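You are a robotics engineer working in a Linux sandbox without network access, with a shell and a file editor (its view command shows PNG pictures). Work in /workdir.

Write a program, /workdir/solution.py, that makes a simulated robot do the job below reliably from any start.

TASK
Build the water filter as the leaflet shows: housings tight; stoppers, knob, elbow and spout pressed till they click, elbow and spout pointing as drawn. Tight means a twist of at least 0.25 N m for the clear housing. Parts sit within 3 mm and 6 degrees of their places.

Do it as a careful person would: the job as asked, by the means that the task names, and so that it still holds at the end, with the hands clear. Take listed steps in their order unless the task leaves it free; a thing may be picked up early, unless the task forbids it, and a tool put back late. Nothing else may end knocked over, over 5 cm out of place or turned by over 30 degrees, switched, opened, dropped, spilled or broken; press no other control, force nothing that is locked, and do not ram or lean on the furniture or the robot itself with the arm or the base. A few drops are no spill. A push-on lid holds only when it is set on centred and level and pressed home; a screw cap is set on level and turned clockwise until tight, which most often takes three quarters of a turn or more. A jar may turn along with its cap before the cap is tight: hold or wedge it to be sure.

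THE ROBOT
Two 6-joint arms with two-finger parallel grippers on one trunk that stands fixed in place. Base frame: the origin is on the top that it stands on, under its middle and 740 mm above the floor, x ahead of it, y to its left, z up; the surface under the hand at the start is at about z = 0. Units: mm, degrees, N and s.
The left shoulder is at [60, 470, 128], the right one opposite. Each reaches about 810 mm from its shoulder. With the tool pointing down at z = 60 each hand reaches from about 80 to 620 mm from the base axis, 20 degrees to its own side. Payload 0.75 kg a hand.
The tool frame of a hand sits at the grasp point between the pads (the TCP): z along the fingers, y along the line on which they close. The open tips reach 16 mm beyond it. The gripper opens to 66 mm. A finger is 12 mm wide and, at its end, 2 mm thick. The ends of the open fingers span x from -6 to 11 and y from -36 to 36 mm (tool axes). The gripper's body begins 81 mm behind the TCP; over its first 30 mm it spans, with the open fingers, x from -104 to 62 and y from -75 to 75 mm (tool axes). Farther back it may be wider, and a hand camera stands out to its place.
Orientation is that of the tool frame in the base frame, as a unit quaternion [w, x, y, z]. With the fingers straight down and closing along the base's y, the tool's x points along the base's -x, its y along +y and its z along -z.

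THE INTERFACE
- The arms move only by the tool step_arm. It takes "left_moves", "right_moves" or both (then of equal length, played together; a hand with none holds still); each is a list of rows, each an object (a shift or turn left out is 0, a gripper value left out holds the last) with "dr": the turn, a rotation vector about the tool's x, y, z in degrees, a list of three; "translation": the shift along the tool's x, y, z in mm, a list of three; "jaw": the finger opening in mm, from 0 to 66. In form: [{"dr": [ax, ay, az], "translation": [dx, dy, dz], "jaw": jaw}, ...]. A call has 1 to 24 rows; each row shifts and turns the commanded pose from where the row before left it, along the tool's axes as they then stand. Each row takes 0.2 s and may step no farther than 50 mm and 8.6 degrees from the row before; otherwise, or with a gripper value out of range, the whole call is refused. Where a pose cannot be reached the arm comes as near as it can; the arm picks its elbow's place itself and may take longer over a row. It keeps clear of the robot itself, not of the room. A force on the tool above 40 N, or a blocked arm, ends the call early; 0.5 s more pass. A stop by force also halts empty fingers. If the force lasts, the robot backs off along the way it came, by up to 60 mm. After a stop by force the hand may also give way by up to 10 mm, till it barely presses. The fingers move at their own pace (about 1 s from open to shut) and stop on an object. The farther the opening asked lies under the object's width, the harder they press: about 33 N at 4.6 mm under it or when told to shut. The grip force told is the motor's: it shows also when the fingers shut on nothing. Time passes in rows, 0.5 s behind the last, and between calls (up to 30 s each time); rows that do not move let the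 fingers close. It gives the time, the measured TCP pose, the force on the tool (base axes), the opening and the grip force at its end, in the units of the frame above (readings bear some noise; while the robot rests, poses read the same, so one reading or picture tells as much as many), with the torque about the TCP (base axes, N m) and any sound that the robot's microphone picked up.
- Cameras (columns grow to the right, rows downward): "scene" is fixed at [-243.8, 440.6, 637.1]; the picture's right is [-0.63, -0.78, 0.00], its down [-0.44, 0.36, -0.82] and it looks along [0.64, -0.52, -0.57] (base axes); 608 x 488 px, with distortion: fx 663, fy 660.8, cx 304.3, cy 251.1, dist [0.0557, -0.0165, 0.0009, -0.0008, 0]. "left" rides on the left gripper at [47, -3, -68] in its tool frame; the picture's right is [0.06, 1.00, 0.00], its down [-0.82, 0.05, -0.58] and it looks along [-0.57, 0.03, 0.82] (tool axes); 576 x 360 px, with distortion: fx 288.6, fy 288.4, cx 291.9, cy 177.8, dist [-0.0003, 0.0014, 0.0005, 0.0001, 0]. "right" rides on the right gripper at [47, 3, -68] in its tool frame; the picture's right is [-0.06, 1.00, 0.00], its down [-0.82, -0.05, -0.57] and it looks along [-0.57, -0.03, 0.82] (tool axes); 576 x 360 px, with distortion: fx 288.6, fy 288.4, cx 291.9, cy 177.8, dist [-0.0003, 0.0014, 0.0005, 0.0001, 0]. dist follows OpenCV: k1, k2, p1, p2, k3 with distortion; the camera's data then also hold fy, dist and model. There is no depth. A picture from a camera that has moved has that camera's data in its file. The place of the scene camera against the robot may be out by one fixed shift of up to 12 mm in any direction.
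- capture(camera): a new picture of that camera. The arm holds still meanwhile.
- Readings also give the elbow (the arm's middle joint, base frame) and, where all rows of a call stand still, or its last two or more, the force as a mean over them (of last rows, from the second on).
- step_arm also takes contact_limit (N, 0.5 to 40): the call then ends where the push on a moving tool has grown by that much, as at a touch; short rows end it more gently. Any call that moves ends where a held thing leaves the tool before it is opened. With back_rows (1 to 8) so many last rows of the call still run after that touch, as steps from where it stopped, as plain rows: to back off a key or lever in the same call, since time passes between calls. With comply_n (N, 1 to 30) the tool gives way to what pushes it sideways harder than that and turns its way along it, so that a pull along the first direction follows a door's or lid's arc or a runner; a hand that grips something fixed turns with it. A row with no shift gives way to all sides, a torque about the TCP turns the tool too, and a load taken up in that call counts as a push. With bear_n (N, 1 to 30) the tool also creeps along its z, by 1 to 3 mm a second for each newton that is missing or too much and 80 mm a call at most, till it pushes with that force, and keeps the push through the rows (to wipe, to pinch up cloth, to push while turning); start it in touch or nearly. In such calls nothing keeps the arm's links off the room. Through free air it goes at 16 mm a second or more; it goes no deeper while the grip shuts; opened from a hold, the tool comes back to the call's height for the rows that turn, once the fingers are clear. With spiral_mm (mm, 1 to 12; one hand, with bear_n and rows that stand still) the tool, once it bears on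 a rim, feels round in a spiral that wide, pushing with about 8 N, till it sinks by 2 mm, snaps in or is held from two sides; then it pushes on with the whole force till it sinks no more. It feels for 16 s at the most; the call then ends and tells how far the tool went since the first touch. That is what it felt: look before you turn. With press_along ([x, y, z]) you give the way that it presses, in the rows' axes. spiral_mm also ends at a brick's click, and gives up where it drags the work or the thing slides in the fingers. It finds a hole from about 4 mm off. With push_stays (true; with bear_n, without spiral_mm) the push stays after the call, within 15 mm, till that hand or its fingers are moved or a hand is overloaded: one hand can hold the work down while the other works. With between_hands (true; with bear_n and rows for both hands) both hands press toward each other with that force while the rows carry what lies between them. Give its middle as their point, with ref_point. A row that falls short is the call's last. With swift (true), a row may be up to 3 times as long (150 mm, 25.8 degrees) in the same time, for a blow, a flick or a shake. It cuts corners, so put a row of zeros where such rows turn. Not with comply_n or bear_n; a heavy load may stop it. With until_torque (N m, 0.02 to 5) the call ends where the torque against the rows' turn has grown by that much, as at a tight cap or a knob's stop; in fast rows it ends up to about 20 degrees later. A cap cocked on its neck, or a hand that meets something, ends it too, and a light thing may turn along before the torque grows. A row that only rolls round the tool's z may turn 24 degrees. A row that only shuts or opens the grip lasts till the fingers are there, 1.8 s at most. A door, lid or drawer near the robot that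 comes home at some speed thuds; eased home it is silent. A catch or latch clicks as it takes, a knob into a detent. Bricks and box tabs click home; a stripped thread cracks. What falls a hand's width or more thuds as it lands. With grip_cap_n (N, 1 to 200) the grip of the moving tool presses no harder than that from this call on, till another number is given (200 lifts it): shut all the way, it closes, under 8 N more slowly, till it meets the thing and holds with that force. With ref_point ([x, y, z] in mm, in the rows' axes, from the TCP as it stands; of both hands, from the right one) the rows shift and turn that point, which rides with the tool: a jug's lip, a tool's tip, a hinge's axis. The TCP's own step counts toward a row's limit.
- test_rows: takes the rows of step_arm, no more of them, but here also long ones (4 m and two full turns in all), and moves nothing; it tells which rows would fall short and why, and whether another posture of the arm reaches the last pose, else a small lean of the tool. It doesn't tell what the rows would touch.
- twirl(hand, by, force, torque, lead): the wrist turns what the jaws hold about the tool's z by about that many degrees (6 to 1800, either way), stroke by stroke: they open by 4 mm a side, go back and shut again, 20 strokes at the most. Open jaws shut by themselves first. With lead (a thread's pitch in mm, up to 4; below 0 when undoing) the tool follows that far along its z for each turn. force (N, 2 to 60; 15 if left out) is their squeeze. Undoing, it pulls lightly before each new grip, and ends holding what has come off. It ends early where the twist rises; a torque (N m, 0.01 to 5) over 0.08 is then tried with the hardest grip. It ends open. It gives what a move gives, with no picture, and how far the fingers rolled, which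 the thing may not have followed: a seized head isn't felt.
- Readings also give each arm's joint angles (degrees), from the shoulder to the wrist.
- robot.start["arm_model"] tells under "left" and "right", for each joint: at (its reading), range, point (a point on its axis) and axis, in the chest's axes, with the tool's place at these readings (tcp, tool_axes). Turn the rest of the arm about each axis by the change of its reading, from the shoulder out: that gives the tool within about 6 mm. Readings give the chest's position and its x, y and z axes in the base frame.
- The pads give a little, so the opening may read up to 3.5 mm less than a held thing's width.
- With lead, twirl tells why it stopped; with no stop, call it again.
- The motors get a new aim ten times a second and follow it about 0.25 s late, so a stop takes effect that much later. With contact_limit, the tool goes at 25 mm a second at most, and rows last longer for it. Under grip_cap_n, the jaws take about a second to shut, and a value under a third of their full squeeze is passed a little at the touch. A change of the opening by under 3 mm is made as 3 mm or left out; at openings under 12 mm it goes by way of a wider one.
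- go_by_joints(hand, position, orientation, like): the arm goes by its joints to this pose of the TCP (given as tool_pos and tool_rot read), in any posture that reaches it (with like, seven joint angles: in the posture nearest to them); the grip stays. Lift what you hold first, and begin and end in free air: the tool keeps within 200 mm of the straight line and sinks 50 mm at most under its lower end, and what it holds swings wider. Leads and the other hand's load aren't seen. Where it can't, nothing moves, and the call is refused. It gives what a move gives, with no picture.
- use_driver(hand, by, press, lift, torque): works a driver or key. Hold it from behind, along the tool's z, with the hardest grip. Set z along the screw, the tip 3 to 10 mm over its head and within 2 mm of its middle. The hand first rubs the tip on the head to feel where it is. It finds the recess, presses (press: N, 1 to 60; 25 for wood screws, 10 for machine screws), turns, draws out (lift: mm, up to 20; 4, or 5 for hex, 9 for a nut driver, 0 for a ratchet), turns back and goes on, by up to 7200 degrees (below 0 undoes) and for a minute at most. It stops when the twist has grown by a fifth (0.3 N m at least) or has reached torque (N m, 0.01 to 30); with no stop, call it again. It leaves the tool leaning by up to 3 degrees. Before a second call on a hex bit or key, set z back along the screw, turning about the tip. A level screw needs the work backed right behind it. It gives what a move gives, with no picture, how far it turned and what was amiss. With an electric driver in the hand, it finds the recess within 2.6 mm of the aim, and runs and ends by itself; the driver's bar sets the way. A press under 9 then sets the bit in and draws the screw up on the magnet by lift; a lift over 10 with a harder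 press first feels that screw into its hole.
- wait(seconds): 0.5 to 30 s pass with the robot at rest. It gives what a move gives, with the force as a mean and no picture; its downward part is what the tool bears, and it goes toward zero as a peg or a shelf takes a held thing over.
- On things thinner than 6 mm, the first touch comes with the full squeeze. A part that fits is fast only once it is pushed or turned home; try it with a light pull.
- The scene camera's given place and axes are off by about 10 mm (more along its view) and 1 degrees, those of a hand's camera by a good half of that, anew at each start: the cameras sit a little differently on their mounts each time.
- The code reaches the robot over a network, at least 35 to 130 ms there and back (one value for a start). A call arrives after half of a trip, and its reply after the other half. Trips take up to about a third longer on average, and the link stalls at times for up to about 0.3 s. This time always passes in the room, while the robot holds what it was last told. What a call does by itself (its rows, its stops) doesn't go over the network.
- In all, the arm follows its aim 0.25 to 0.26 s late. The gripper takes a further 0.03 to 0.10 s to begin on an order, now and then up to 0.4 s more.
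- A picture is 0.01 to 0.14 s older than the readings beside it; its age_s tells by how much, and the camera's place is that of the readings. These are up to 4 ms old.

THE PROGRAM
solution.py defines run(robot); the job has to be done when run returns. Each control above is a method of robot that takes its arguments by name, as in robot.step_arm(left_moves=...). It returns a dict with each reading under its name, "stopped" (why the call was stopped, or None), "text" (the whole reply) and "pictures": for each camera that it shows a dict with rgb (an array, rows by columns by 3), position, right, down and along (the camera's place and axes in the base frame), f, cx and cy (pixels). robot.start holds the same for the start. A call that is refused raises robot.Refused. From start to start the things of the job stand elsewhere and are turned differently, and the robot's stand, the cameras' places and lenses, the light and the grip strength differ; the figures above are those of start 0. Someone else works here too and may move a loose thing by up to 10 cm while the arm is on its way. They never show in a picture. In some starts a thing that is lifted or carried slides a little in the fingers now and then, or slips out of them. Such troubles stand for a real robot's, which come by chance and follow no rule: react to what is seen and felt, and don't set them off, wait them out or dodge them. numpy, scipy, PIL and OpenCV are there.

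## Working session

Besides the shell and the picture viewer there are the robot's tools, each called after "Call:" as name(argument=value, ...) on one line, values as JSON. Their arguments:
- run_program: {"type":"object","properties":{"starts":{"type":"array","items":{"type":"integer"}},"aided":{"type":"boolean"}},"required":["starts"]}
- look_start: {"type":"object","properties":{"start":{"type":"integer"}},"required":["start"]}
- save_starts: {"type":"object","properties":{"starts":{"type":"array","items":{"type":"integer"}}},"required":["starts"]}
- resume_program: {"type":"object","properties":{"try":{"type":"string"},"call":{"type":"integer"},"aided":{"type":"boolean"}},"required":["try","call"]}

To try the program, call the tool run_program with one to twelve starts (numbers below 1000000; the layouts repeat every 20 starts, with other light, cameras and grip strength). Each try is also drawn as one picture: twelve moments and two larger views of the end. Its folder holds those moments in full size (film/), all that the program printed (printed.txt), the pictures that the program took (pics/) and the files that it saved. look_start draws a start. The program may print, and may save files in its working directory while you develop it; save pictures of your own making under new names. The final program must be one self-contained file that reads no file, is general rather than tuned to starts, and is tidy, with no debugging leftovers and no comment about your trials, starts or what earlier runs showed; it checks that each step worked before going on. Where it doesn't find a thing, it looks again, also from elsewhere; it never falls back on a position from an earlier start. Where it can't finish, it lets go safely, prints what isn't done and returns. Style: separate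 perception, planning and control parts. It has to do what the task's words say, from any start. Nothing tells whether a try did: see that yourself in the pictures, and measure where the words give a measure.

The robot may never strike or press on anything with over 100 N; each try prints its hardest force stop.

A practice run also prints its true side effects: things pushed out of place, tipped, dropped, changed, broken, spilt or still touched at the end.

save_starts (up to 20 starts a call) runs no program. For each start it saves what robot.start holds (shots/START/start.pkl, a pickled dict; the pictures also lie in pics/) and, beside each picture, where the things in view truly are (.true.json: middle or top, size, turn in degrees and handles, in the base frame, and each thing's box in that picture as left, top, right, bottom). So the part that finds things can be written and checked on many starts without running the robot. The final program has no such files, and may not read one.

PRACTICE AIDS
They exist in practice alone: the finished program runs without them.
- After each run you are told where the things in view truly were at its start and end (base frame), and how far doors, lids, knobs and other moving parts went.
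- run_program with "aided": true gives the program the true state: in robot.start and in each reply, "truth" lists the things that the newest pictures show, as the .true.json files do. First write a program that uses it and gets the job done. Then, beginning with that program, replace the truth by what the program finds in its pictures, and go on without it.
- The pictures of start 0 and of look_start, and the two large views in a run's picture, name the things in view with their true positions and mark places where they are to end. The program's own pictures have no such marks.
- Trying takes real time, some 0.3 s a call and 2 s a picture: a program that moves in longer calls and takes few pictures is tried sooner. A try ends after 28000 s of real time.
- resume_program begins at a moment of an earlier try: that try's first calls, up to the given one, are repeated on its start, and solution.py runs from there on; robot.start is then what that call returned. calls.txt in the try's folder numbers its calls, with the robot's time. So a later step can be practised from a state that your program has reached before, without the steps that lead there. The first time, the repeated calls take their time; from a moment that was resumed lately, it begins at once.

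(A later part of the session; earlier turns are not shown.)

```bash
cd /workdir && cat src/g_finder.py src/h_world.py src/m_scout.py
```

```text
# =============================================================================
# Perception, part three: finding things whose places are not known.
# =============================================================================

LIKELY, FOUND, SURE = 0.5, 0.66, 0.85


class Finder:
    """Searches some views for things of one kind. The thing that is sought, if known, hides nothing."""

    def __init__(self, world, kind, views, sought=None):
        self.world, self.kind, self.views, self.sought = world, kind, views, sought
        self.fitter = Fitter(views, kind.solids, world.blockers(sought))

    def find(self, centre, radius, count=1, least=FOUND, hints=(), doubt=None):
        """The best fits near a point or a hinted pose. Doubt tells for a pose how far the cameras may be off."""
        fits = [self.settled(track(self.fitter, self.kind, hint, 2.0)) for hint in hints]
        for view in self.views:
            for guess in self._guesses(view, centre, radius, count + 2):
                if not any(quality(self.kind, fit) > FOUND and apart(self.kind, guess, fit.pose) < 4 for fit in fits):
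                    fit = self._try(guess, view, doubt(guess) if doubt else 0.0)
                    fits.append(self.settled(fit) if quality(self.kind, fit) > LIKELY and not doubt else fit)
        chosen = []
        for fit in sorted(fits, key=lambda fit: -self.merit(fit) - 0.06 * is_upright(fit.pose)):
            middles = np.array([Thing(self.kind, other.pose).middle for other in [fit] + chosen])
            if self.merit(fit) > least and (length(middles[1:] - middles[0]) > 17).all():
                chosen.append(fit)
        return chosen[:count]

    def merit(self, fit):
        """The fit's score, less where it has few edges, the wrong colour or no room; none for a known thing."""
        known = [thing for thing in self.world.all(self.kind) if thing is not self.sought]
        if any(apart(self.kind, fit.pose, thing.pose) < 7 for thing in known):
            return 0.0
        colour = min(self.fitter.colour_share(name, apply(fit.pose, marks)) for name, marks in self.kind.marks.items())
        return quality(self.kind, fit) * min(1.0, 0.4 + colour) - 0.05 * max(0.0, self._overlap(fit.pose) - 3)

    def settled(self, fit):
        """The fit with the thing resting flat, if the pictures bear that out about as well."""
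        level = self.world.at_rest(self.kind, fit.pose)
        flat = self.fitter.fit(level, spread_of(self.kind, level, 1.5, 0.1, 0.1, 4), 1)
        return flat if flat.score > fit.score - 0.05 and apart(self.kind, flat.pose, fit.pose) < 4 else fit

    def _overlap(self, pose):
        """How deep a part would lie in the table or in other things. In a seat, only its like are in the way."""
        if not self.kind.pinches:
            return 0.0
        points = apply(pose, self.kind.skin)
        seated = any(apart(self.kind, pose, seat) < 14 for seat in self.world.seats(self.kind))
        others = self.world.all(self.kind) if seated else self.world.all(TRUNK, BASE, *TRAYS, *PARTS)
        return -np.min([points[:, 2]] + [distance_to(thing.kind.solids, apply(inverse(thing.pose), points))
                                         for thing in others if thing is not self.sought])

    def _try(self, guess, view, doubt):
        sight = guess[:3, :3].T @ unit(Thing(self.kind, guess).middle - view.pose[:3, 3])
        covariance = spread_of(self.kind, guess, 2.5, 1.0, self._yaw_step / 2, self._yaw_step / 2) + doubt
        covariance[:3, :3] += 36 * np.outer(sight, sight)
        return self.fitter.fit(guess, covariance, 2)

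    @property
    def _yaw_step(self):
        return min(20.0, 1300 / length(self.kind.bounds.high - self.kind.bounds.low))

    def _guesses(self, view, centre, radius, count):
        """The resting poses whose outlines agree best with the edges of one view."""
        steps = np.arange(-radius, radius, 3.5 if self.kind.pinches else 6.0)
        spots = grid_of(steps, steps, [0])
        spots = spots[length(spots) < radius] + (*centre[:2], 0)
        if self.kind.pinches:
            spots[:, 2] = self.world.floor(spots)
        unclaimed, found = self._unclaimed(view), []
        masks = {colour: view.colours[colour] * unclaimed for colour in self.kind.marks}
        for rest in self.kind.rests + self.kind.perches:
            rest = shift(*Thing(self.kind, rest).middle * (-1, -1, 0)) @ rest
            sweep = self.kind.symmetry or (1 if abs(rest[2, 2]) > 0.99 else 360)
            yaws = np.linspace(0, sweep, int(np.ceil(sweep / self._yaw_step)), endpoint=False)
            entries = [entry for yaw in yaws for entry in self._best_spots(view, masks, turn(z=yaw) @ rest, spots)]
            best = []
            for agreement, pose in sorted(entries, key=lambda entry: -entry[0])[:40]:
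                if len(best) < count and all(apart(self.kind, pose, other) > 9 for _, other in best):
                    best.append((agreement, pose))
            found += best
        least = 0.55 * max((agreement for agreement, _ in found), default=0.0)
        return [pose for agreement, pose in found if agreement > least]

    def _unclaimed(self, view):
        """Where a part could show in the view: near edges, and not on the parts that are known."""
        mask = view.free.astype(np.float32)
        if self.kind.pinches:
            mask *= cv2.dilate(length(view.edge_field(2.0, False)), np.ones((7 if self.kind is SPOUT else 45,) * 2)) > 0.2
            for thing in self.fitter.blockers:
                corners = apply(inverse(view.pose) @ thing.pose, thing.kind.skin)
                if thing.kind not in (BASE, SPOUT) and corners[:, 2].min() > 20:
                    cv2.fillConvexPoly(mask, cv2.convexHull(view.project(corners).astype(np.int32)), 0)
        return mask

    def _best_spots(self, view, masks, attitude, spots):
        """For each patch of spots, the agreement and pose at the best one that shows the right colour."""
        for colour, marks in self.kind.marks.items():
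            if len(spots):
                spots = spots[sample(masks[colour], view.pixels(spots[:, None] + apply(attitude, marks))).mean(1) > 0.45]
        size = 70 if self.kind.pinches else 120
        patches = np.round(spots[:, 0] / size) + 100 * np.round(spots[:, 1] / size)
        found = []
        for patch in np.unique(patches):
            here = spots[patches == patch]
            in_camera = inverse(view.pose) @ shift(*here.mean(0)) @ attitude
            bearing = unit(apply(attitude, inverse(in_camera)[:3, 3]) @ attitude[:3, :3])
            contour = Contour(view, *sparse_outline(self.kind, tuple(np.round(5 * bearing))), in_camera)
            moves = np.pad((here - here.mean(0)) @ attitude[:3, :3], ((0, 0), (0, 3)))
            agreement = contour.match(moves, 2.0 if self.kind.pinches else 4.0, False) / len(contour.pixels)
            found.append((agreement.max(), shift(*here[agreement.argmax()]) @ attitude))
        return found


def quality(kind, fit):
    """About 1 for a right fit, and less the fewer edges bear it out."""
    return fit.score * fit.count / (fit.count + 12) / kind.clarity


def nearest_twin(kind, pose, other):
    """Of the poses that look the same as this one, the one that is turned least from the other."""
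    between = inverse(pose) @ other
    angle = heading((between[0, 0] + between[1, 1], between[1, 0] - between[0, 1]))
    return pose @ turn(z=round(angle / kind.symmetry) * kind.symmetry if kind.symmetry else angle)


def apart(kind, pose, other):
    """How far a thing's surface lies apart in two poses."""
    return length(apply(nearest_twin(kind, pose, other), kind.skin) - apply(other, kind.skin)).mean()


def track(fitter, kind, pose, reach=1.0):
    """The fit of a part that should be close to a pose."""
    spreads = [(1.0, 0.5, 0.5, 2.0), reach * np.array([2.5, 1.5, 3.0, 6.0])]
    return fitter.fit_nearest(pose, [spread_of(kind, pose, *spread) for spread in spreads])


def track_socket(fitter, pose, seat):
    """The fit of a level thing that should be close to a pose, above all near the seat."""
    spreads = [(0.7, 0.7, 0.4, 0.1, 0.1, 0.2), (2.5, 2.5, 0.5, 0.1, 0.1, 0.8), (7, 7, 0.5, 0.1, 0.1, 2.5)]
    return fitter.fit_nearest(pose, [spread_about(shift(*seat[:3, 3]), pose, spread) for spread in spreads])


def track_in_hand(view):
    """The fit of the held part, which may have slid down or swung between the pads."""
    thing, in_hand = view.load
    pose, pads = view.tool @ in_hand, view.tool @ shift(PAD_MIDDLE, 0, 8)
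    firm = spread_about(pads, pose, [0.7, 0.3, 0.7, 0.5, 0.7, 0.5]) + np.diag([0, 0, 0, 0, 0, 3.0 ** 2])
    slid = firm + spread_of(thing.kind, pose, 0, 6, 0, 0)
    swung = [slid + spread_about(pads, pose, [2.5, 0.3, 2.5, swing / 5, swing, swing / 5]) for swing in (7, 25)]
    return Fitter([view], thing.kind.solids, in_hand=True).fit_nearest(pose, [firm, slid, *swung])


def is_upright(pose):
    return pose[2, 2] > 0.997


@functools.cache
def sparse_outline(kind, bearing):
    """A few points of the outline that a kind of thing shows from afar in this direction."""
    eye = Thing(kind, np.eye(4)).middle + 350 * unit(bearing)
    return outline_of(kind.solids, eye, 2 + length(kind.bounds.high - kind.bounds.low) / 30)


def spread_of(kind, pose, sideways, upward, tilt, yaw):
    """The covariance of a pose that may be off by so much about the thing's middle."""
    return spread_about(shift(*Thing(kind, pose).middle), pose, [sideways, sideways, upward, tilt, tilt, yaw])


# =============================================================================
# Planning, part one: what stands where, and how near an arm comes to it.
# =============================================================================

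FINGER_TIP = 15.7
TABLE_GIVE = 2.0
FAR_ENOUGH = 30.0
LEAFLET = Kind("leaflet", [Box((0, -900, -80), (500, 900, 0))])
TRUNK = Kind("trunk", [post(0, 0, 0, 900, 65)] + [post(60, y, 0, 95, 125) for y in (-470, 470)])
PARKED_ARM = [Box((-130, -60, -60), (60, 60, 350)), Box((-130, -75, 235), (380, 75, 520))]
UNEXPLORED = Kind("unexplored space", [Box((100, -750, 0), (600, 600, 175))])


class Thing:
    """One part, tray or obstacle. It is mounted once it sits on the base, and sure while its pose is trusted."""

    def __init__(self, kind, pose):
        self.kind, self.pose, self.mounted, self.sure = kind, pose, False, True

    @property
    def middle(self):
        return apply(self.pose, (self.kind.bounds.low + self.kind.bounds.high) / 2)


class World:
    """All things that have been found. Until the table is explored, the space over it counts as taken."""

    def __init__(self):
        self.things = [Thing(TRUNK, np.eye(4))]
        self.unexplored = self.add(UNEXPLORED, np.eye(4))
        self.leaflet = self.add(LEAFLET, shift(450) @ turn(y=-58))

    def add(self, kind, pose):
        self.things.append(Thing(kind, pose))
        return self.things[-1]

    def all(self, *kinds):
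        return [thing for thing in self.things if thing.kind in kinds]

    @property
    def base(self):
        return self.all(BASE)[0]

    def mark_explored(self):
        """Frees the space over the table. The leaflet leans against the wall right behind the trays."""
        self.things.remove(self.unexplored)
        self.leaflet.pose[0, 3] = np.mean([tray.pose[0, 3] for tray in self.all(*TRAYS)]) + TRAY_HALF[0] - 5

    def move(self, moved, pose):
        """Gives a thing a new pose. The base takes along what is mounted on it."""
        change = pose @ inverse(moved.pose)
        for thing in self.things:
            if thing is moved or (thing.mounted and moved.kind is BASE):
                thing.pose = change @ thing.pose

    def floor(self, points):
        """The height of the table, tray or base under each point."""
        heights = np.zeros(np.shape(points)[:-1])
        for thing in self.all(*TRAYS, BASE):
            half, top = (BASE_HALF, DECK) if thing.kind is BASE else (TRAY_HALF, TRAY_TOP)
            heights = np.where((np.abs(apply(inverse(thing.pose), points)[..., :2]) < half).all(-1), top, heights)
        return heights

    def at_rest(self, kind, pose):
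        """The pose nearest to this one in which such a thing rests flat on a floor or rack."""
        rest = min(kind.rests, key=lambda rest: angle_between(rest[2, :3], pose[2, :3]))
        middle, up = Thing(kind, pose).middle, pose[:3, :3] @ rest[2, :3]
        level = shift(*middle) @ turn(*unit(np.cross(up, UP)) * angle_between(up, UP)) @ shift(*-middle) @ pose
        floors = [self.floor(middle) if kind.pinches else 0.0] + [RING_RACKS[0][2], NECK_TOP] * (kind is RING)
        level[2, 3] = rest[2, 3] + min(floors, key=lambda floor: abs(floor + rest[2, 3] - level[2, 3]))
        return level

    def seats(self, kind):
        return [self.base.pose @ seat for step in STEPS for part, seat in step if part is kind]

    def blockers(self, *skip):
        """The things that may hide others."""
        return [thing for thing in self.all(BASE, *PARTS) if thing not in skip]

    def loose(self, *kinds):
        return [thing for thing in self.all(*kinds) if not thing.mounted]

    def gaps(self, balls, skip=None, floor=True):
        """The free space round each ball (x, y, z, radius), up to FAR_ENOUGH. It may leave out the floors."""
        points, radii = balls[..., :3].reshape(-1, 3), balls[..., 3].ravel()
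        gaps = np.full(len(points), FAR_ENOUGH)
        if floor:
            gaps = np.minimum(gaps, points[:, 2] + TABLE_GIVE - radii)
        for thing in self.things:
            if thing is skip:
                continue
            bounds = thing.kind.bounds
            top = apply(thing.pose, bounds.skin())[:, 2].max()
            near = np.flatnonzero(points[:, 2] - radii < top + gaps)
            local = apply(inverse(thing.pose), points[near])
            close = bounds.distance(local) - radii[near] < gaps[near]
            near, local = near[close], local[close]
            if len(near):
                solids = [solid for solid in thing.kind.solids if floor or solid is not TRAY_SOLIDS[0]]
                gaps[near] = np.minimum(gaps[near], distance_to(solids, local) - radii[near])
        return gaps.reshape(balls.shape[:-1])

    def depth_of(self, thing, pose):
        """How far the thing has to rise from this pose to be free of all that is round it."""
        rises = np.arange(0.0, 160.0, 4.0)
        points = apply(pose, thing.kind.skin) + rises[:, None, None] * UP
        free = self.gaps(as_balls(points), thing).min(1) > 3.5
        return max(0.0, rises[free.argmax()] - 4.0)


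def as_balls(points, radius=0.0):
    return np.concatenate([points, np.full(np.shape(points)[:-1] + (1,), radius)], -1)


def finger_balls():
    """Balls along the four long edges of a finger; y counts outward from the pad."""
    balls = []
    for back in (0.8, 5, 10, 16, 23, 31, 40, 50, 60):
        radius = 0.9 + 0.1 * back
        balls += [(x, y, FINGER_TIP - back, radius)
                  for x in (-1.8 - 0.36 * back + radius, 8.3 + 0.2 * back - radius)
                  for y in (0.1 * back + radius, 2.0 + 0.44 * back - radius)]
    return np.array(balls + [(16, 20, -53, 13), (-16, 20, -53, 14), (8, 28, -66, 14), (-16, 30, -66, 16)])


FINGER_BALLS = finger_balls()
PALM_BALLS = np.array(
    [(x, y, -85.5, 13) for x in (-6, 6) for y in range(-63, 64, 14)]
    + [(*corner, 5) for corner in grid_of((-14, 14), (-71, 71), (-94, -77))]
    + [(51, y, -83, 17) for y in (-8, 8)] + [(x, y, -113, 23) for x in (-91, -72) for y in (-6, 6)]
    + [(28, 0, -98, 18), (-13, 0, -118, 36), (0, 0, -155, 40), (0, 0, -195, 42)], float)
LINK_BALLS = {1: np.array([(0, 0, 160, 45), (0, 0, 225, 45), (15, 0, 290, 50)], float),
              2: np.array([(0, 0, z, 45) for z in range(0, 300, 45)], float)}


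def hand_balls(jaw):
    finger = FINGER_BALLS + (0, jaw / 2, 0, 0)
    return np.vstack([finger, finger * (1, -1, 1, 1), PALM_BALLS])


def carried(poses, balls):
    """These balls as each of many poses carries them."""
    points = balls[:, :3] @ np.swapaxes(poses[..., :3, :3], -1, -2) + poses[..., None, :3, 3]
    return np.concatenate([points, np.broadcast_to(balls[:, 3:], points.shape[:-1] + (1,))], -1)


def arm_gaps(world, model, joints, hand, skip=None, floor=True):
    """The least free space round the whole arm for each row of joint angles, with the other arm parked."""
    links = model.links(joints)
    balls = np.concatenate([carried(links[number], balls) for number, balls in {**LINK_BALLS, 5: hand}.items()], -2)
    to_other_arm = distance_to(PARKED_ARM, balls[..., :3] - model.root[:3, 3] * (1, -1, 1)) - balls[..., 3]
    return np.minimum(world.gaps(balls, skip, floor), to_other_arm).min(-1)


# =============================================================================
# Control, part two: looking round the table.
# =============================================================================

TABLE_MIDDLE = np.array([330.0, -80.0, 30.0])
BASE_LOOKS = [(310, 40, 0, 60), (300, 20, 20, -80), (300, 10, -20, 120), (300, 10, 0, -140), (300, 50, 10, -20)]
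TRAY_LOOKS = [(340, 0, 20, 100), (340, 0, -20, -100), (330, 30, 0, 0)]
CONTENTS = {LEFT_TRAY: [*CARTRIDGES, RING, STOPPER], RIGHT_TRAY: [HOUSING, CATCHER, KNOB, SPOUT, ELBOW]}
SMALL_PARTS = [STOPPER, ELBOW]
SEARCH_DISTANCE, SEARCH_RADIUS = 330.0, 200.0


def regions_round(point):
    """Middles of regions that cover the table, from this point outward."""
    middles = grid_of((130, 330, 530), range(-620, 621, 248), [20])
    return [np.r_[point[:2], 20.0], *middles[np.argsort(length(middles - point))]]


class Survey:
    """The first look round: it finds the base, the trays and the parts, and calibrates the arms on them."""

    def __init__(self, rig):
        self.rig, self.world = rig, rig.world
        self.calibration = Calibration(rig.models)
        self.views = []

    def run(self):
        for side, kind, sense in (("left", LEFT_TRAY, 1), ("right", RIGHT_TRAY, -1)):
            self._circle(side, BASE, TABLE_MIDDLE, BASE_LOOKS)
            first = len(self.views)
            tray = self._circle(side, kind, TABLE_MIDDLE + (35, 320 * sense, 0), TRAY_LOOKS)
            for part in CONTENTS[kind]:
                self._gather(part, self.views[first:], tray.middle, 210)
        for tray in self.world.all(*TRAYS):
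            self._complete(tray)
        self._sight_all()
        self.world.mark_explored()

    def _complete(self, tray):
        """Looks farther and farther from a tray for the parts that were not seen on it."""
        for centre in regions_round(tray.middle + 60 * unit(TABLE_MIDDLE - tray.middle)):
            missing = [kind for kind in CONTENTS[tray.kind] if len(self.world.all(kind)) < PARTS.count(kind)]
            if not missing:
                return
            views = self.rig.views_of(centre, SEARCH_DISTANCE)
            self.views += views
            for kind in missing:
                self._gather(kind, views, centre, SEARCH_RADIUS)
        raise Failure(f"a {missing[0].name} is not on the table")

    def _look(self, side, target, wish):
        view = self.rig.look_at(side, target, wish)
        self.views.append(view)
        if sum(other.model is view.model for other in self.views) <= 5:
            self._sight_fingers(view)
            self._solve()
        return view

    def _circle(self, side, kind, region, wishes):
        """Finds the base or a tray from high up, then looks at it from all sides."""
        known = self.world.all(kind)
        for number, offset in enumerate([(0, 0, 0), (0, 130, 0), (0, -130, 0), (-100, 0, 0), (80, 0, 0)]):
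            target = (known[0].middle if known else region) + offset
            view = self._look(side, target, (450, 15, 0, 40 * number))
            fits = Finder(self.world, kind, [view], *known).find(
                target, 220, doubt=functools.partial(self.calibration.camera_doubt, view))
            if fits:
                break
        else:
            raise Failure(f"the {kind.name} is not in sight")
        thing = known[0] if known else self._enter(kind, self.world.at_rest(kind, fits[0].pose))
        self.calibration.add_sighting(view, thing, fits[0], 0.2)
        self._solve()
        for wish in wishes:
            view = self._look(side, thing.middle + 20 * UP, wish)
            for other in self.world.all(BASE, kind):
                self._sight(view, other, wide=True)
                self._solve()
        return thing

    def _enter(self, kind, pose):
        """Adds a thing. Those that stand on a floor tell the calibration what is level."""
        rest = self.world.at_rest(kind, pose)
        thing = self.world.add(kind, pose)
        if is_upright(rest) and is_upright(pose) and abs(rest[2, 3] - pose[2, 3]) < 9:
            self.calibration.add_thing(thing, rest, spread_of(kind, rest, 50, 1.0 if kind in TRAYS else 0.3, 0.03, 15))
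        else:
            self.calibration.add_thing(thing, pose, spread_of(kind, pose, 10, 5, 4, 6))
        return thing

    def _gather(self, kind, views, centre, radius):
        """Finds as many parts of this kind as are still missing."""
        missing = PARTS.count(kind) - len(self.world.all(kind))
        finder = Finder(self.world, kind, views)
        for fit in finder.find(centre, radius, missing, LIKELY if kind in SMALL_PARTS else FOUND) if missing else []:
            thing = self._enter(kind, fit.pose)
            thing.sure = kind not in SMALL_PARTS or (quality(kind, fit) > SURE and is_upright(fit.pose))
            for view in views:
                self._sight(view, thing)
            self._solve()

    def _sight_fingers(self, view):
        fit = FingerFitter(view).fit(view.tool, self.calibration.doubt(view, None))
        if fit.score > 0.45:
            self.calibration.add_sighting(view, None, fit)

    def _sight(self, view, thing, wide=False):
        fitter = Fitter([view], thing.kind.solids, self.world.blockers(thing))
        if wide:
            fit = fitter.fit(thing.pose, 2 * self.calibration.doubt(view, thing))
        else:
            fit = fitter.fit(thing.pose, spread_of(thing.kind, thing.pose, 1.5, 1.0, 0.7, 2), 0)
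        if fit.score > FOUND * thing.kind.clarity and fit.count >= (20 if thing.kind.pinches else 80):
            self.calibration.add_sighting(view, thing, fit, 0.15 if thing.kind in (*TRAYS, HOUSING, ELBOW) else 1.0)

    def _sight_all(self):
        """Measures everything anew, now that it is known what hides what."""
        self.calibration.forget_things()
        for view in self.views:
            for thing in self.calibration.homes:
                if thing.sure and length(thing.middle - view.pose[:3, 3]) < 560:
                    self._sight(view, thing)
        self._solve()

    def _solve(self):
        self.calibration.solve()
        for view in self.views:
            view.refresh()


class Scout:
    """Looks for things that have been moved or have fallen."""

    def __init__(self, rig):
        self.rig, self.world = rig, rig.world

    def examine(self, thing, hints=()):
        """Takes a close look at where a thing should be, and tells whether it is there."""
        size = length(thing.kind.bounds.high - thing.kind.bounds.low)
        views = self.rig.views_of(thing.middle, 140 + 0.5 * size)
        fits = Finder(self.world, thing.kind, views, thing).find(thing.middle, 30, hints=[thing.pose, *hints])
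        thing.sure = bool(fits)
        if fits:
            self.world.move(thing, fits[0].pose)
        return thing.sure

    def search(self, thing):
        """Finds a lost thing: first near its last place, twice, as it may still be on the move, then all over."""
        last, regions = thing.pose, regions_round(thing.middle)
        for centre in regions[:1] + regions:
            views = self.rig.views_of(centre, SEARCH_DISTANCE)
            self._review(views, thing)
            finder = Finder(self.world, thing.kind, views, thing)
            for fit in finder.find(centre, SEARCH_RADIUS, 2, LIKELY, [last, *self.world.seats(thing.kind)]):
                self.world.move(thing, fit.pose)
                if self.examine(thing):
                    return
            self.world.move(thing, last)
        raise GiveUp(f"the {thing.kind.name} is lost")

    def _review(self, views, sought):
        """Follows up the other things in these views that have been pushed aside."""
        for thing in self.world.loose(BASE, *TRAYS, *PARTS):
            finder = Finder(self.world, thing.kind, views, thing)
            fit = finder.fitter.fit(thing.pose, spread_of(thing.kind, thing.pose, 0.5, 0.3, 0.2, 0.3), 0)
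            if thing is not sought and fit.count > 50 and quality(thing.kind, fit) < LIKELY:
                for fit in finder.find(thing.middle, 110, hints=[thing.pose]):
                    self.world.move(thing, fit.pose)
                    thing.sure = thing.kind not in SMALL_PARTS
```

```bash
cd /workdir && cat src/n_handler.py src/l_rig.py; cat dev/rec.py dev/exp.py
```

```text
# =============================================================================
# Control, part three: taking, setting, pressing and screwing.
# =============================================================================

PRESS_FORCES = (12, 17, 22, 26, 30, 33, 36, 38, 38, 38)
PECKS = [(0, 0), (0, 0), (2.5, 0), (-2.5, 0), (0, 2.5), (0, -2.5)]
RUN_DOWN_GRIP, TIGHTENING_GRIP = 13.0, 26.0
STIFF, TIGHT = 0.22, 0.38
TWIST_PER_DEGREE = 0.15


class Handler:
    """Does the planned moves. It looks and feels at each stage, and raises a Failure where one has not worked."""

    def __init__(self, rig, planner):
        self.rig, self.world, self.planner = rig, rig.world, planner

    def take(self, move):
        """Grips the part and lifts it free."""
        arm = self._grip(move)
        pose = arm.tool @ arm.in_hand
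        way = pose[:3, 2] if pose[2, 2] > 0.98 else UP
        try:
            arm.glide(shift(*(move.source.depth + HOVER) * way) @ arm.model.tool(arm.goal), 8.0)
        except Stopped:
            self.let_go(arm)
            raise
        return arm

    def _grip(self, move):
        thing, pinch, arm = move.thing, move.hold.pinch, self._stand_off(move)
        fit = track(Fitter([arm.look()], thing.kind.solids, self.world.blockers(thing)), thing.kind, move.start)
        if fit.count > 25 and quality(thing.kind, fit) < LIKELY:
            raise Lost(thing)
        thing.pose = nearest_twin(thing.kind, fit.pose, move.start)
        if apart(thing.kind, thing.pose, move.start) > 4:
            thing.sure = False
            raise Failure(f"the {thing.kind.name} has moved")
        self._reach(arm, thing.pose @ move.hold.tool)
        arm.set_jaw(0, thing.kind.grip)
        if abs(arm.jaw - pinch.width) > 4:
            self._release(arm, move.hold)
            raise Lost(thing)
        in_hand = inverse(arm.tool) @ thing.pose
        in_hand[1, 3] = inverse(move.hold.tool)[1, 3]
        arm.held, arm.hold = thing, copy.copy(move.hold)
        arm.hold.tool = inverse(in_hand)
        return arm

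    def _stand_off(self, move):
        arm = self.rig.use(move.side)
        self.rig.approach(arm, move.start @ move.hold.tool @ shift(z=-move.hold.retreat), move.hold.pinch.opening)
        return arm

    @staticmethod
    def _reach(arm, tool):
        """Lines the hand up and goes in along the fingers."""
        arm.settle(tool @ shift(z=min((inverse(tool) @ arm.tool)[2, 3] + 6, 0)), sideways=1.2, upward=3.0)
        arm.glide(tool @ shift(z=-5), 8.0)
        arm.settle(tool, sideways=1.0, tries=4)

    @staticmethod
    def _release(arm, hold):
        arm.held = None
        arm.set_jaw(hold.pinch.opening)
        arm.glide(arm.tool @ shift(z=-hold.retreat), 10.0)

    def put(self, arm, move, press=False):
        """Sets the held part in its place and lets go. It tells whether the part clicked."""
        thing, hover = move.thing, shift(z=move.place.depth + HOVER)
        self.rig.travel(arm, arm.joints_for(hover @ move.end @ arm.hold.tool))
        clicks = arm.clicks
        for peck in PECKS:
            target = self._aim(arm, move)
            if self._lower(arm, shift(*peck) @ target, move.place) or arm.clicks > clicks:
                break
            arm.glide(hover @ shift(z=-self._height(arm, target)) @ arm.tool, 8.0, learn=0.0)
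        else:
            raise Failure(f"the {thing.kind.name} does not go in")
        if press and arm.hold.pinch.presses:
            self._press(arm, target @ arm.hold.tool, clicks)
        if not thing.kind.drop:
            arm.bear(arm.tool, np.zeros(3))
        thing.pose = self.world.at_rest(CATCHER, target) if thing.kind is CATCHER else target
        self._release(arm, arm.hold)
        self._look_back(arm, thing)
        return arm.clicks > clicks

    def let_go(self, arm):
        """Lowers the held part where it is until something bears it, and lets go."""
        thing, pose = arm.held, arm.tool @ arm.in_hand
        skin = apply(pose, thing.kind.skin)
        height = max(0.0, (skin[:, 2] - self.world.floor(skin)).min())
        place = Place(shift(z=-height) @ pose, depth=height)
        with contextlib.suppress(Failure):
            self._lower(arm, place.pose, place)
        thing.pose, thing.sure = arm.tool @ arm.in_hand, False
        self._release(arm, arm.hold)

    def _look_back(self, arm, thing):
        fit = track(Fitter([arm.look()], thing.kind.solids, self.world.blockers(thing)), thing.kind, thing.pose)
        thing.sure = quality(thing.kind, fit) > FOUND and apart(thing.kind, fit.pose, thing.pose) < 2.5
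        if thing.sure:
            thing.pose = fit.pose

    def _aim(self, arm, move):
        """Looks at the held part and its socket, and gives the pose that the part is to reach."""
        view = self._regard(arm)
        target = self._find_seat(view, move.place.sockets, move.end, move.thing)
        tools = (shift(z=move.thing.kind.drop + 2) @ target @ arm.hold.tool)[None]
        joints = arm.joints_for(np.vstack([tools, tools @ shift(z=-arm.hold.retreat)]))
        if arm_gaps(self.world, arm.model, joints, hand_balls(arm.jaw), move.thing, False).min() < -3:
            raise NoWay(f"the {move.thing.kind.name} has shifted too far in the fingers")
        return target

    @staticmethod
    def _regard(arm):
        view = arm.look()
        fit = track_in_hand(view)
        if quality(arm.held.kind, fit) > LIKELY:
            arm.hold.tool = inverse(nearest_twin(arm.held.kind, fit.pose, view.tool @ arm.in_hand)) @ view.tool
        return view

    def _find_seat(self, view, sockets, seat, held=None):
        """The pose of a seat as this view shows it. It keeps track of the base, which can slide."""
        change = np.eye(4)
        for socket in sockets:
            guess, solids = change @ socket.pose, socket.kind.solids
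            if socket.kind in TRAYS:
                solids = [solid for solid in solids if solid not in TRAY_SOLIDS]
            fit = track_socket(Fitter([view], solids, self.world.blockers(socket, held)), guess, seat)
            if quality(socket.kind, fit) > FOUND:
                change = fit.pose @ inverse(socket.pose)
            elif socket.kind is BASE and fit.count > 80 and quality(BASE, fit) < LIKELY:
                raise Lost(socket)
            if socket.kind is BASE:
                slid = self.world.at_rest(BASE, change @ socket.pose) @ inverse(socket.pose)
                self.world.move(socket, slid @ socket.pose)
                seat[:], change = slid @ seat, change @ inverse(slid)
        return change @ seat

    @staticmethod
    def _height(arm, target):
        return (arm.tool @ arm.in_hand)[2, 3] - target[2, 3]

    def _lower(self, arm, target, place):
        """Lowers the held part in short steps, and tells whether it has come down to its place."""
        kind, tool, foot = arm.held.kind, target @ arm.hold.tool, arm.in_hand[:3, 3]
        height = max(place.depth, kind.drop) + 6
        if self._height(arm, target) < height:
            arm.glide(shift(z=height + 4 - self._height(arm, target)) @ arm.tool, 8.0)
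        arm.settle(shift(z=height) @ tool, foot, upward=2.5)
        while height > kind.drop and self._height(arm, target) < height + 5:
            height = max(kind.drop, height - (15 if 24 < height < place.depth - 16 else 4))
            arm.glide(shift(z=height) @ tool, 8.0, learn=0.3 * (height > min(place.depth - 2, 20)))
        if kind.drop:
            return self._height(arm, target) < kind.drop + 7
        for force in [4.0] + [7.0] * 6:
            height = self._height(arm, target)
            arm.bear(shift(z=height) @ tool, -force * UP, foot)
            if force > 4 and not -3 < self._height(arm, target) < height - 1.2:
                break
        if abs(self._height(arm, target) - kind.clicks) > 2.5:
            self._regard(arm)
        return abs(self._height(arm, target) - kind.clicks) < (3 if place.sockets else 6)

    @staticmethod
    def _press(arm, tool, clicks):
        """Pushes straight down the part's axis, harder and harder, until there is a click."""
        foot = arm.in_hand[:3, 3]
        start = apply(arm.tool, foot)
        for force in PRESS_FORCES:
            sunk = start[2] - apply(arm.tool, foot)[2]
            if arm.clicks > clicks or sunk > 18 or length(arm.force) > 34:
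                break
            with contextlib.suppress(Stopped):
                arm.bear(shift(*(start - sunk * UP - apply(tool, foot))) @ tool, -force * UP, foot)

    def poke(self, thing):
        """Presses a seated part home with the fingertips. It tells whether the part clicked."""
        move = self.planner.best_stance(thing, pokes_of(thing.kind), [Place(thing.pose)])
        self.planner.shun(move)
        arm = self._grip(move)
        clicks, arm.held = arm.clicks, None
        self._press(arm, arm.tool, clicks)
        arm.bear(arm.tool, np.zeros(3))
        self._release(arm, arm.hold)
        self._look_back(arm, thing)
        return arm.clicks > clicks

    def swivel(self, thing, seat):
        """Turns a part in its socket until it points as the seat does."""
        arm = self._grip(self.planner.best_stance(thing, holds_of(thing.kind), [Place(thing.pose)]))
        self._regard(arm)
        pose = arm.tool @ arm.in_hand
        thing.pose = pose @ turn(z=wrap(heading(seat[:3, 0]) - heading(pose[:3, 0])))
        try:
            arm.glide(thing.pose @ arm.hold.tool, 3.0, learn=0.0)
        finally:
            self._release(arm, arm.hold)
        self._look_back(arm, thing)

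    def screw(self, thing, seat, angle):
        """Turns a housing clockwise by up to this angle, or back. It gives the angle where it got tight, if it did."""
        side, hold, first, stroke = self.planner.screw_stroke(thing)
        arm, first = self.rig.use(side), turn(z=first - stroke * (angle < 0))
        self.rig.approach(arm, shift(*thing.pose[:3, 3]) @ first @ hold.tool @ shift(z=-hold.retreat),
                          hold.pinch.opening)
        foot = shift(*self._find_seat(arm.look(), seat.sockets, seat.pose.copy())[:2, 3], thing.pose[2, 3])
        screwing = Screwing(arm, hold, foot @ first, np.sign(angle), stroke)
        try:
            self._reach(arm, screwing.tool_at(0.0))
            while True:
                arm.set_jaw(0, RUN_DOWN_GRIP if angle > 0 else TIGHTENING_GRIP)
                if abs(arm.jaw - hold.pinch.width) > 4:
                    raise Lost(thing)
                screwing.make_stroke()
                if screwing.tight or screwing.turned >= abs(angle):
                    return screwing.turned if screwing.tight else None
                screwing.turn_back()
        finally:
            thing.pose = screwing.pose_at(screwing.yaw)
            self._release(arm, hold)


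class Screwing:
    """The strokes of one hand on a housing. Yaw counts within a stroke; both it and turned grow in either sense.

    The base is loose and turns along at a twist not far above the wanted one. So the housing is run down
    with a grip that slips first, and the last of the twist is wound up in small steps.
    """

    def __init__(self, arm, hold, start, sense, stroke):
        self.arm, self.hold, self.start, self.sense, self.stroke = arm, hold, start, sense, stroke
        self.earlier, self.yaw, self.tight = 0.0, 0.0, False
        self.free_twists = [0.1]

    @property
    def turned(self):
        return self.earlier + self.yaw

    @property
    def twist(self):
        """The twist beyond what is read while the housing runs freely."""
        return self.arm.moment[2] - np.median(self.free_twists)

    def pose_at(self, yaw):
        sunk = min(self.sense * (self.earlier + yaw) * THREAD_PITCH / 360, THREAD_LENGTH)
        return shift(z=-sunk) @ self.start @ turn(z=-self.sense * yaw)

    def tool_at(self, yaw):
        return self.pose_at(yaw) @ self.hold.tool

    def make_stroke(self):
        while self.yaw < self.stroke - 1 and not self.tight:
            try:
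                self._turn_to(min(self.yaw + 84, self.stroke), **({"until_torque": STIFF} if self.sense > 0 else {}))
                stiff = self.twist > 0.7 * STIFF
                self.free_twists.append(min(self.arm.moment[2], STIFF))
            except Stiff:
                self.yaw -= turn_of(self.arm.tool @ inverse(self.tool_at(self.yaw)))[2]
                stiff = True
            if stiff:
                self._wind_up()

    def turn_back(self):
        self.arm.set_jaw(self.hold.pinch.opening + 3)
        poses = [self.pose_at(self.yaw) @ turn(z=self.sense * back) for back in np.linspace(0, self.yaw, 16)[1:]]
        self.arm.follow(self.arm.joints_for(poses @ self.hold.tool))
        self.earlier, self.yaw = self.turned, 0.0
        self.arm.settle(self.tool_at(0.0), sideways=0.8, upward=3.0)

    def _turn_to(self, yaw, **options):
        way = np.linspace(self.yaw, yaw, 1 + int(np.ceil((yaw - self.yaw) / 7.1)))[1:]
        tools = shift(z=-self.sense) @ np.array([self.tool_at(step) for step in way])
        self.arm.follow(self.arm.joints_for(tools), 12.0, learn=0.0, **options)
        self.yaw = yaw

    def _wind_up(self):
        """The housing is tight once the twist is there, or stays near that while the base or the fingers slip."""
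        self.arm.set_jaw(0, TIGHTENING_GRIP)
        twists = [0.0]
        while self.yaw < self.stroke + 2 and len(twists) < (8 if twists[-1] < STIFF / 2 else 14):
            self._turn_to(self.yaw + np.clip((1.1 * TIGHT - self.twist) / TWIST_PER_DEGREE, 1.0, 3.0))
            twists.append(self.twist)
            self.tight = twists[-1] > TIGHT or min(twists[-4:]) > 0.75 * TIGHT
            if self.tight:
                return
        self.arm.set_jaw(0, RUN_DOWN_GRIP)


PARKED = np.array([0.0, -25.0, 85.0, 0.0, 105.0, 0.0])


class Rig:
    """Both arms among the things on the table. One works while the other is parked."""

    def __init__(self, robot):
        self.arms = {side: Arm(robot, side) for side in ("left", "right")}
        self.models = [arm.model for arm in self.arms.values()]
        self.world = World()

    def use(self, side):
        """Parks the other arm and gives this one."""
        for arm in self.arms.values():
            if arm.side != side:
                self.park(arm)
        return self.arms[side]

    def park(self, arm):
        if np.abs(arm.goal - PARKED).max() > 1:
            self.travel(arm, PARKED)

    def travel(self, arm, joints):
        for stop in Router(self.world, arm.model, arm.balls, arm.held).route(arm.goal, joints):
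            arm.follow([stop], 40.0)

    def approach(self, arm, tool, opening):
        """Brings the hand to a pose with its fingers this far apart; it travels with the narrower opening."""
        if opening < arm.jaw - 2:
            arm.set_jaw(opening)
        self.travel(arm, arm.joints_for(tool))
        if opening > arm.jaw + 1:
            arm.set_jaw(opening)

    def views_of(self, target, distance):
        """Pictures of a place from three sides, by the nearest empty hand that can see it."""
        empty = [arm for arm in self.arms.values() if not arm.held]
        for arm in sorted(empty, key=lambda arm: abs(length(target - arm.model.root[:3, 3]) - 350)):
            views = []
            for wish in ((0, 20, 50), (30, 0, 0), (0, -20, -50)):
                with contextlib.suppress(NoWay):
                    views.append(self.look_at(arm.side, target, (distance, *wish)))
            if len(views) > 1:
                return views
        return []

    def look_at(self, side, target, wish):
        arm = self.use(side)
        hand = np.vstack([arm.balls, hand_balls(JAW_OPEN)])
        self.travel(arm, vantage(self.world, arm.model, hand, np.array(target, float), wish, arm.held))
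        if arm.jaw < JAW_OPEN - 4 and not arm.held:
            arm.set_jaw(JAW_OPEN)
        return arm.look()


# ---- dev recorder ----
import pickle as _pickle, time as _time, traceback as _tb, sys as _sys, json as _json
np.set_printoptions(precision=1, suppress=True, linewidth=220)
_LOG = open('log.txt', 'w'); _VIEWS = open('views.pkl', 'wb'); _N = dict(calls=0, views=0, t=0, truth=None)
def log(*a):
    print(f"[{_N['calls']}]", *[round(float(x), 2) if isinstance(x, (float, np.floating)) else x for x in a], file=_LOG); _LOG.flush()
class Rec:
    def __init__(s, robot): s._r = robot; s.start = robot.start; s.Refused = robot.Refused; s.truth = robot.start.get('truth')
    def __getattr__(s, name):
        def call(**kw):
            if _N['calls'] > MAX_CALLS: raise RuntimeError('too many calls')
            r = getattr(s._r, name)(**kw); _N['calls'] += 1; s.truth = _N['truth'] = r.get('truth'); _N['t'] = r.get('time', _N['t'])
            if name == 'capture':
                s.pic = list(r['pictures'].values())[0]
                if 'heard' in r.get('text', ''): log('CAPTURE', r['text'][:300])
            else:
                extra = [l for l in r['text'].split('\n') if l and not l.startswith(('left_', 'right_', 'chest', 'time', 'left joints allow', 'right joints allow', 'truth', 'stops so far'))]
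                if extra or r['stopped']: log('<<', ' | '.join(extra)[:170])
            return r
        return call
def _wrap(owner, name, after=None, before=None):
    f = owner[name] if isinstance(owner, dict) else getattr(owner, name)
    def g(*a, **k):
        if before: before(*a, **k)
        r = f(*a, **k)
        if after: after(r, *a, **k)
        return r
    if isinstance(owner, dict): owner[name] = g
    else: setattr(owner, name, staticmethod(g) if isinstance(owner.__dict__[name], staticmethod) else g)
def _looked(v, self):
    v.number = _N['views']; _N['views'] += 1; pic = dict(self.robot.pic); pic['rgb'] = cv2.imencode('.jpg', np.asarray(pic['rgb']), [cv2.IMWRITE_JPEG_QUALITY, 98, cv2.IMWRITE_JPEG_SAMPLING_FACTOR, cv2.IMWRITE_JPEG_SAMPLING_FACTOR_444])[1]; W = _N['job'].world
    _pickle.dump(dict(n=v.number, call=_N['calls'], tag=_sys._getframe(2).f_code.co_name, side=self.side, pic=pic, joints=v.joints, jaw=v.jaw, errors=self.model.errors.copy(), mount0=self.model.nominal_mount, truth=self.robot.truth,
                      load=self.held and (self.held.kind.name, self.in_hand), world=[(t.kind.name, t.pose.copy()) for t in W.things if t is not self.held and t.kind.rests]), _VIEWS); _VIEWS.flush()
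_wrap(Arm, 'look', _looked)
_TN = {'white cartridge': 'sediment', 'black cartridge': 'carbon', 'orange cartridge': 'ceramic'}
def tstr(t):
    c = sorted([u for u in _N['truth'] or [] if _TN.get(t.kind.name, t.kind.name) in u['name']], key=lambda u: length(u['centre'] - t.middle))
    return f"TRUE {np.array(c[0]['centre'])} y{c[0]['yaw']} t{c[0]['tilt']}" if c else ''
def pstr(t): return f"{t.kind.name} {t.middle} y{wrap(heading(t.pose[:3, 0]) + 180):.0f} t{angle_between(t.pose[:3, 2], UP):.0f}"
def _fit(tag, kind, f, pose): log(' ', tag, f"v{_N['views'] - 1} q{quality(kind, f):.2f} n{f.count}", f.pose[:3, 3] - pose[:3, 3], turn_of(f.pose @ inverse(pose)))
_G = globals()
_wrap(_G, 'track', lambda f, fitter, kind, pose, reach=1: reach == 1 and _fit('track', kind, f, pose))
_wrap(_G, 'track_socket', lambda f, fitter, pose, seat: log('  socket', f'{f.score:.2f} n{f.count}', (f.pose @ inverse(pose) @ seat - seat)[:3, 3], turn_of(f.pose @ inverse(pose))))
_wrap(_G, 'track_in_hand', lambda f, v: _fit('inhand', v.load[0].kind, f, v.tool @ v.load[1]))
_wrap(Finder, 'find', lambda r, s, c, rad, *a, **k: log('  find', f"v{_N['views'] - 1} r{rad}", s.kind.name, [f"{s.merit(f):.2f} {pstr(Thing(s.kind, f.pose))[len(s.kind.name):]}" for f in r]))
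_wrap(Handler, 'take', None, lambda s, m: log('MOVE', pstr(m.thing), m.side, f'w{m.hold.pinch.width} lean{m.hold.lean} cost{m.cost:.1f} ->', m.end[:3, 3], f'd{m.source.depth},{m.place.depth}', f"{_N['t']:.0f}s"))
_wrap(Handler, '_grip', lambda arm, s, m: log('  grip jaw', arm.jaw, arm.reply[arm.side + '_gripper_force'], 'off', to_vector(inverse(m.hold.tool) @ arm.hold.tool)[:3], tstr(m.thing)))
_wrap(Handler, '_lower', lambda r, s, arm, T, p: log('  lower', 'ok' if r else 'BLOCKED', (arm.tool @ arm.in_hand - T)[:3, 3], 'f', arm.force))
_wrap(Arm, 'bear', lambda r, arm, pose, F, point=(0, 0, 0): F[2] < -5 and log('  bear', -F[2], apply(arm.tool, point), 'f', arm.force))
_wrap(Handler, '_look_back', lambda r, s, arm, t: log('  put', pstr(t), 'sure' if t.sure else 'UNSURE', tstr(t)))
_TW = []
_wrap(Screwing, 'make_stroke', lambda r, s: s.tight and log('  stroke', s.arm.side, s.stroke, 'lean', s.hold.lean, 'free', np.round(100 * np.array(s.free_twists)).astype(int)))
_wrap(Screwing, '_turn_to', lambda r, s, *a, **k: _TW.append(round(100 * s.arm.moment[2])))
_wrap(Screwing, '_wind_up', lambda r, s: log('  windup', round(s.turned), s.tight, _TW), lambda s: _TW.__init__([round(100 * s.arm.moment[2])]))
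_wrap(Handler, 'screw', lambda r, *a: log('SCREWED', r))
_wrap(Handler, 'poke', lambda r, *a: log('POKE', r))
_wrap(Handler, 'swivel', lambda r, *a: log('SWIVEL'))
_wrap(Scout, 'examine', lambda r, s, t, *a: log('EXAMINE', r, pstr(t), tstr(t)))
_wrap(Scout, 'search', None, lambda s, t: log('SEARCH', pstr(t), tstr(t)))
_wrap(Job, '_recover', None, lambda s, e: log('FAILURE', repr(e), [f.name for f in _tb.extract_tb(e.__traceback__) if f.name != 'g'][2:]))
def _snapshot(job, *a):
    arms = [dict({k: getattr(a, k) for k in ('command', 'goal', 'sag', 'leaning', 'joints', 'jaw')}, E=a.model.errors, M=a.model.nominal_mount) for a in job.rig.arms.values()]
    _pickle.dump((_N['calls'], [(t.kind.name, t.pose, t.mounted, t.sure) for t in job.world.things], arms, [[(k.name, p) for k, p in s] for s in job.open_steps]), _SNAPS); _SNAPS.flush()
_SNAPS = open('snaps.pkl', 'wb'); _wrap(Job, '_advance', None, _snapshot)
_wrap(Job, '__init__', lambda r, s, robot: _N.update(job=s))
def restore(robot, folder, call):
    f = open(f'/workdir/runs/{folder}/snaps.pkl', 'rb'); K = {k.name: k for k in list(_G.values()) if isinstance(k, Kind)}
    while (d := _pickle.load(f))[0] < call: pass
    assert d[0] == call, d[0]
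    robot.start = _pickle.load(open('/workdir/shots/0/start.pkl', 'rb')); job = Job(robot); W = job.world; W.things = []; _N['calls'] = call
    for n, p, m, s in [e for e in d[1] if e[0] in K]: t = W.add(K[n], p); t.mounted, t.sure = m, s
    for a, s in zip(job.rig.arms.values(), d[2]): a.model.nominal_mount = s.pop('M'); a.model.set_errors(s.pop('E')); a.__dict__.update(s)
    job.open_steps = [[(K[n], p) for n, p in s] for s in d[3]]; return job
_run = run
def run(robot):
    robot = Rec(robot); t = _time.process_time()
    try:
        if not RESUME: return _run(robot)
        job = restore(robot, *RESUME); EXPERIMENT(job); job.stand_clear()
    except GiveUp as e: log('GIVEUP', e)
    except Exception: log(_tb.format_exc()); print('dev: exception')
    finally: log('END', f"{_N['t']:.0f}s cpu {_time.process_time() - t:.0f}s views {_N['views']}")
MAX_CALLS = 1700; RESUME = None; EXPERIMENT = Job.build
_build = Job.build
def _late(job):
    for kind, seat in job.open_steps[3]: job.world.add(kind, job.world.base.pose @ seat @ shift(z=-9)).mounted = True
    del job.open_steps[:4]
    _build(job)
Job.build = _late
# practice only: lets parts fall on purpose, to exercise the search and the regrasps
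_travel = Rig.travel; _DROPPED = set(); _RNG = np.random.default_rng()
def _dropping(self, arm, joints):
    t = arm.held
    if t and t not in _DROPPED and _sys._getframe(1).f_code.co_name == 'put' and _RNG.random() < P_DROP:
        _DROPPED.add(t)
        stop = Router(self.world, arm.model, arm.balls, t).route(arm.goal, joints)[0]
        way = length((stop - arm.goal) * (9, 7, 6, 3, 4, 1.8))
        arm.follow([arm.goal + (stop - arm.goal) * min(1, _RNG.uniform(0, 1) ** 2 * 350 / way)], 40.0)
        arm.held = None; t.pose = arm.tool @ arm.in_hand; log('DROP', pstr(t))
        arm.set_jaw(min(66, arm.jaw + 14))
        t.pose[2, 3] -= apply(t.pose, t.kind.skin)[:, 2].min()
        raise Lost(t)
    return _travel(self, arm, joints)
Rig.travel = _dropping
P_DROP = 0.8; MAX_CALLS = 900
```

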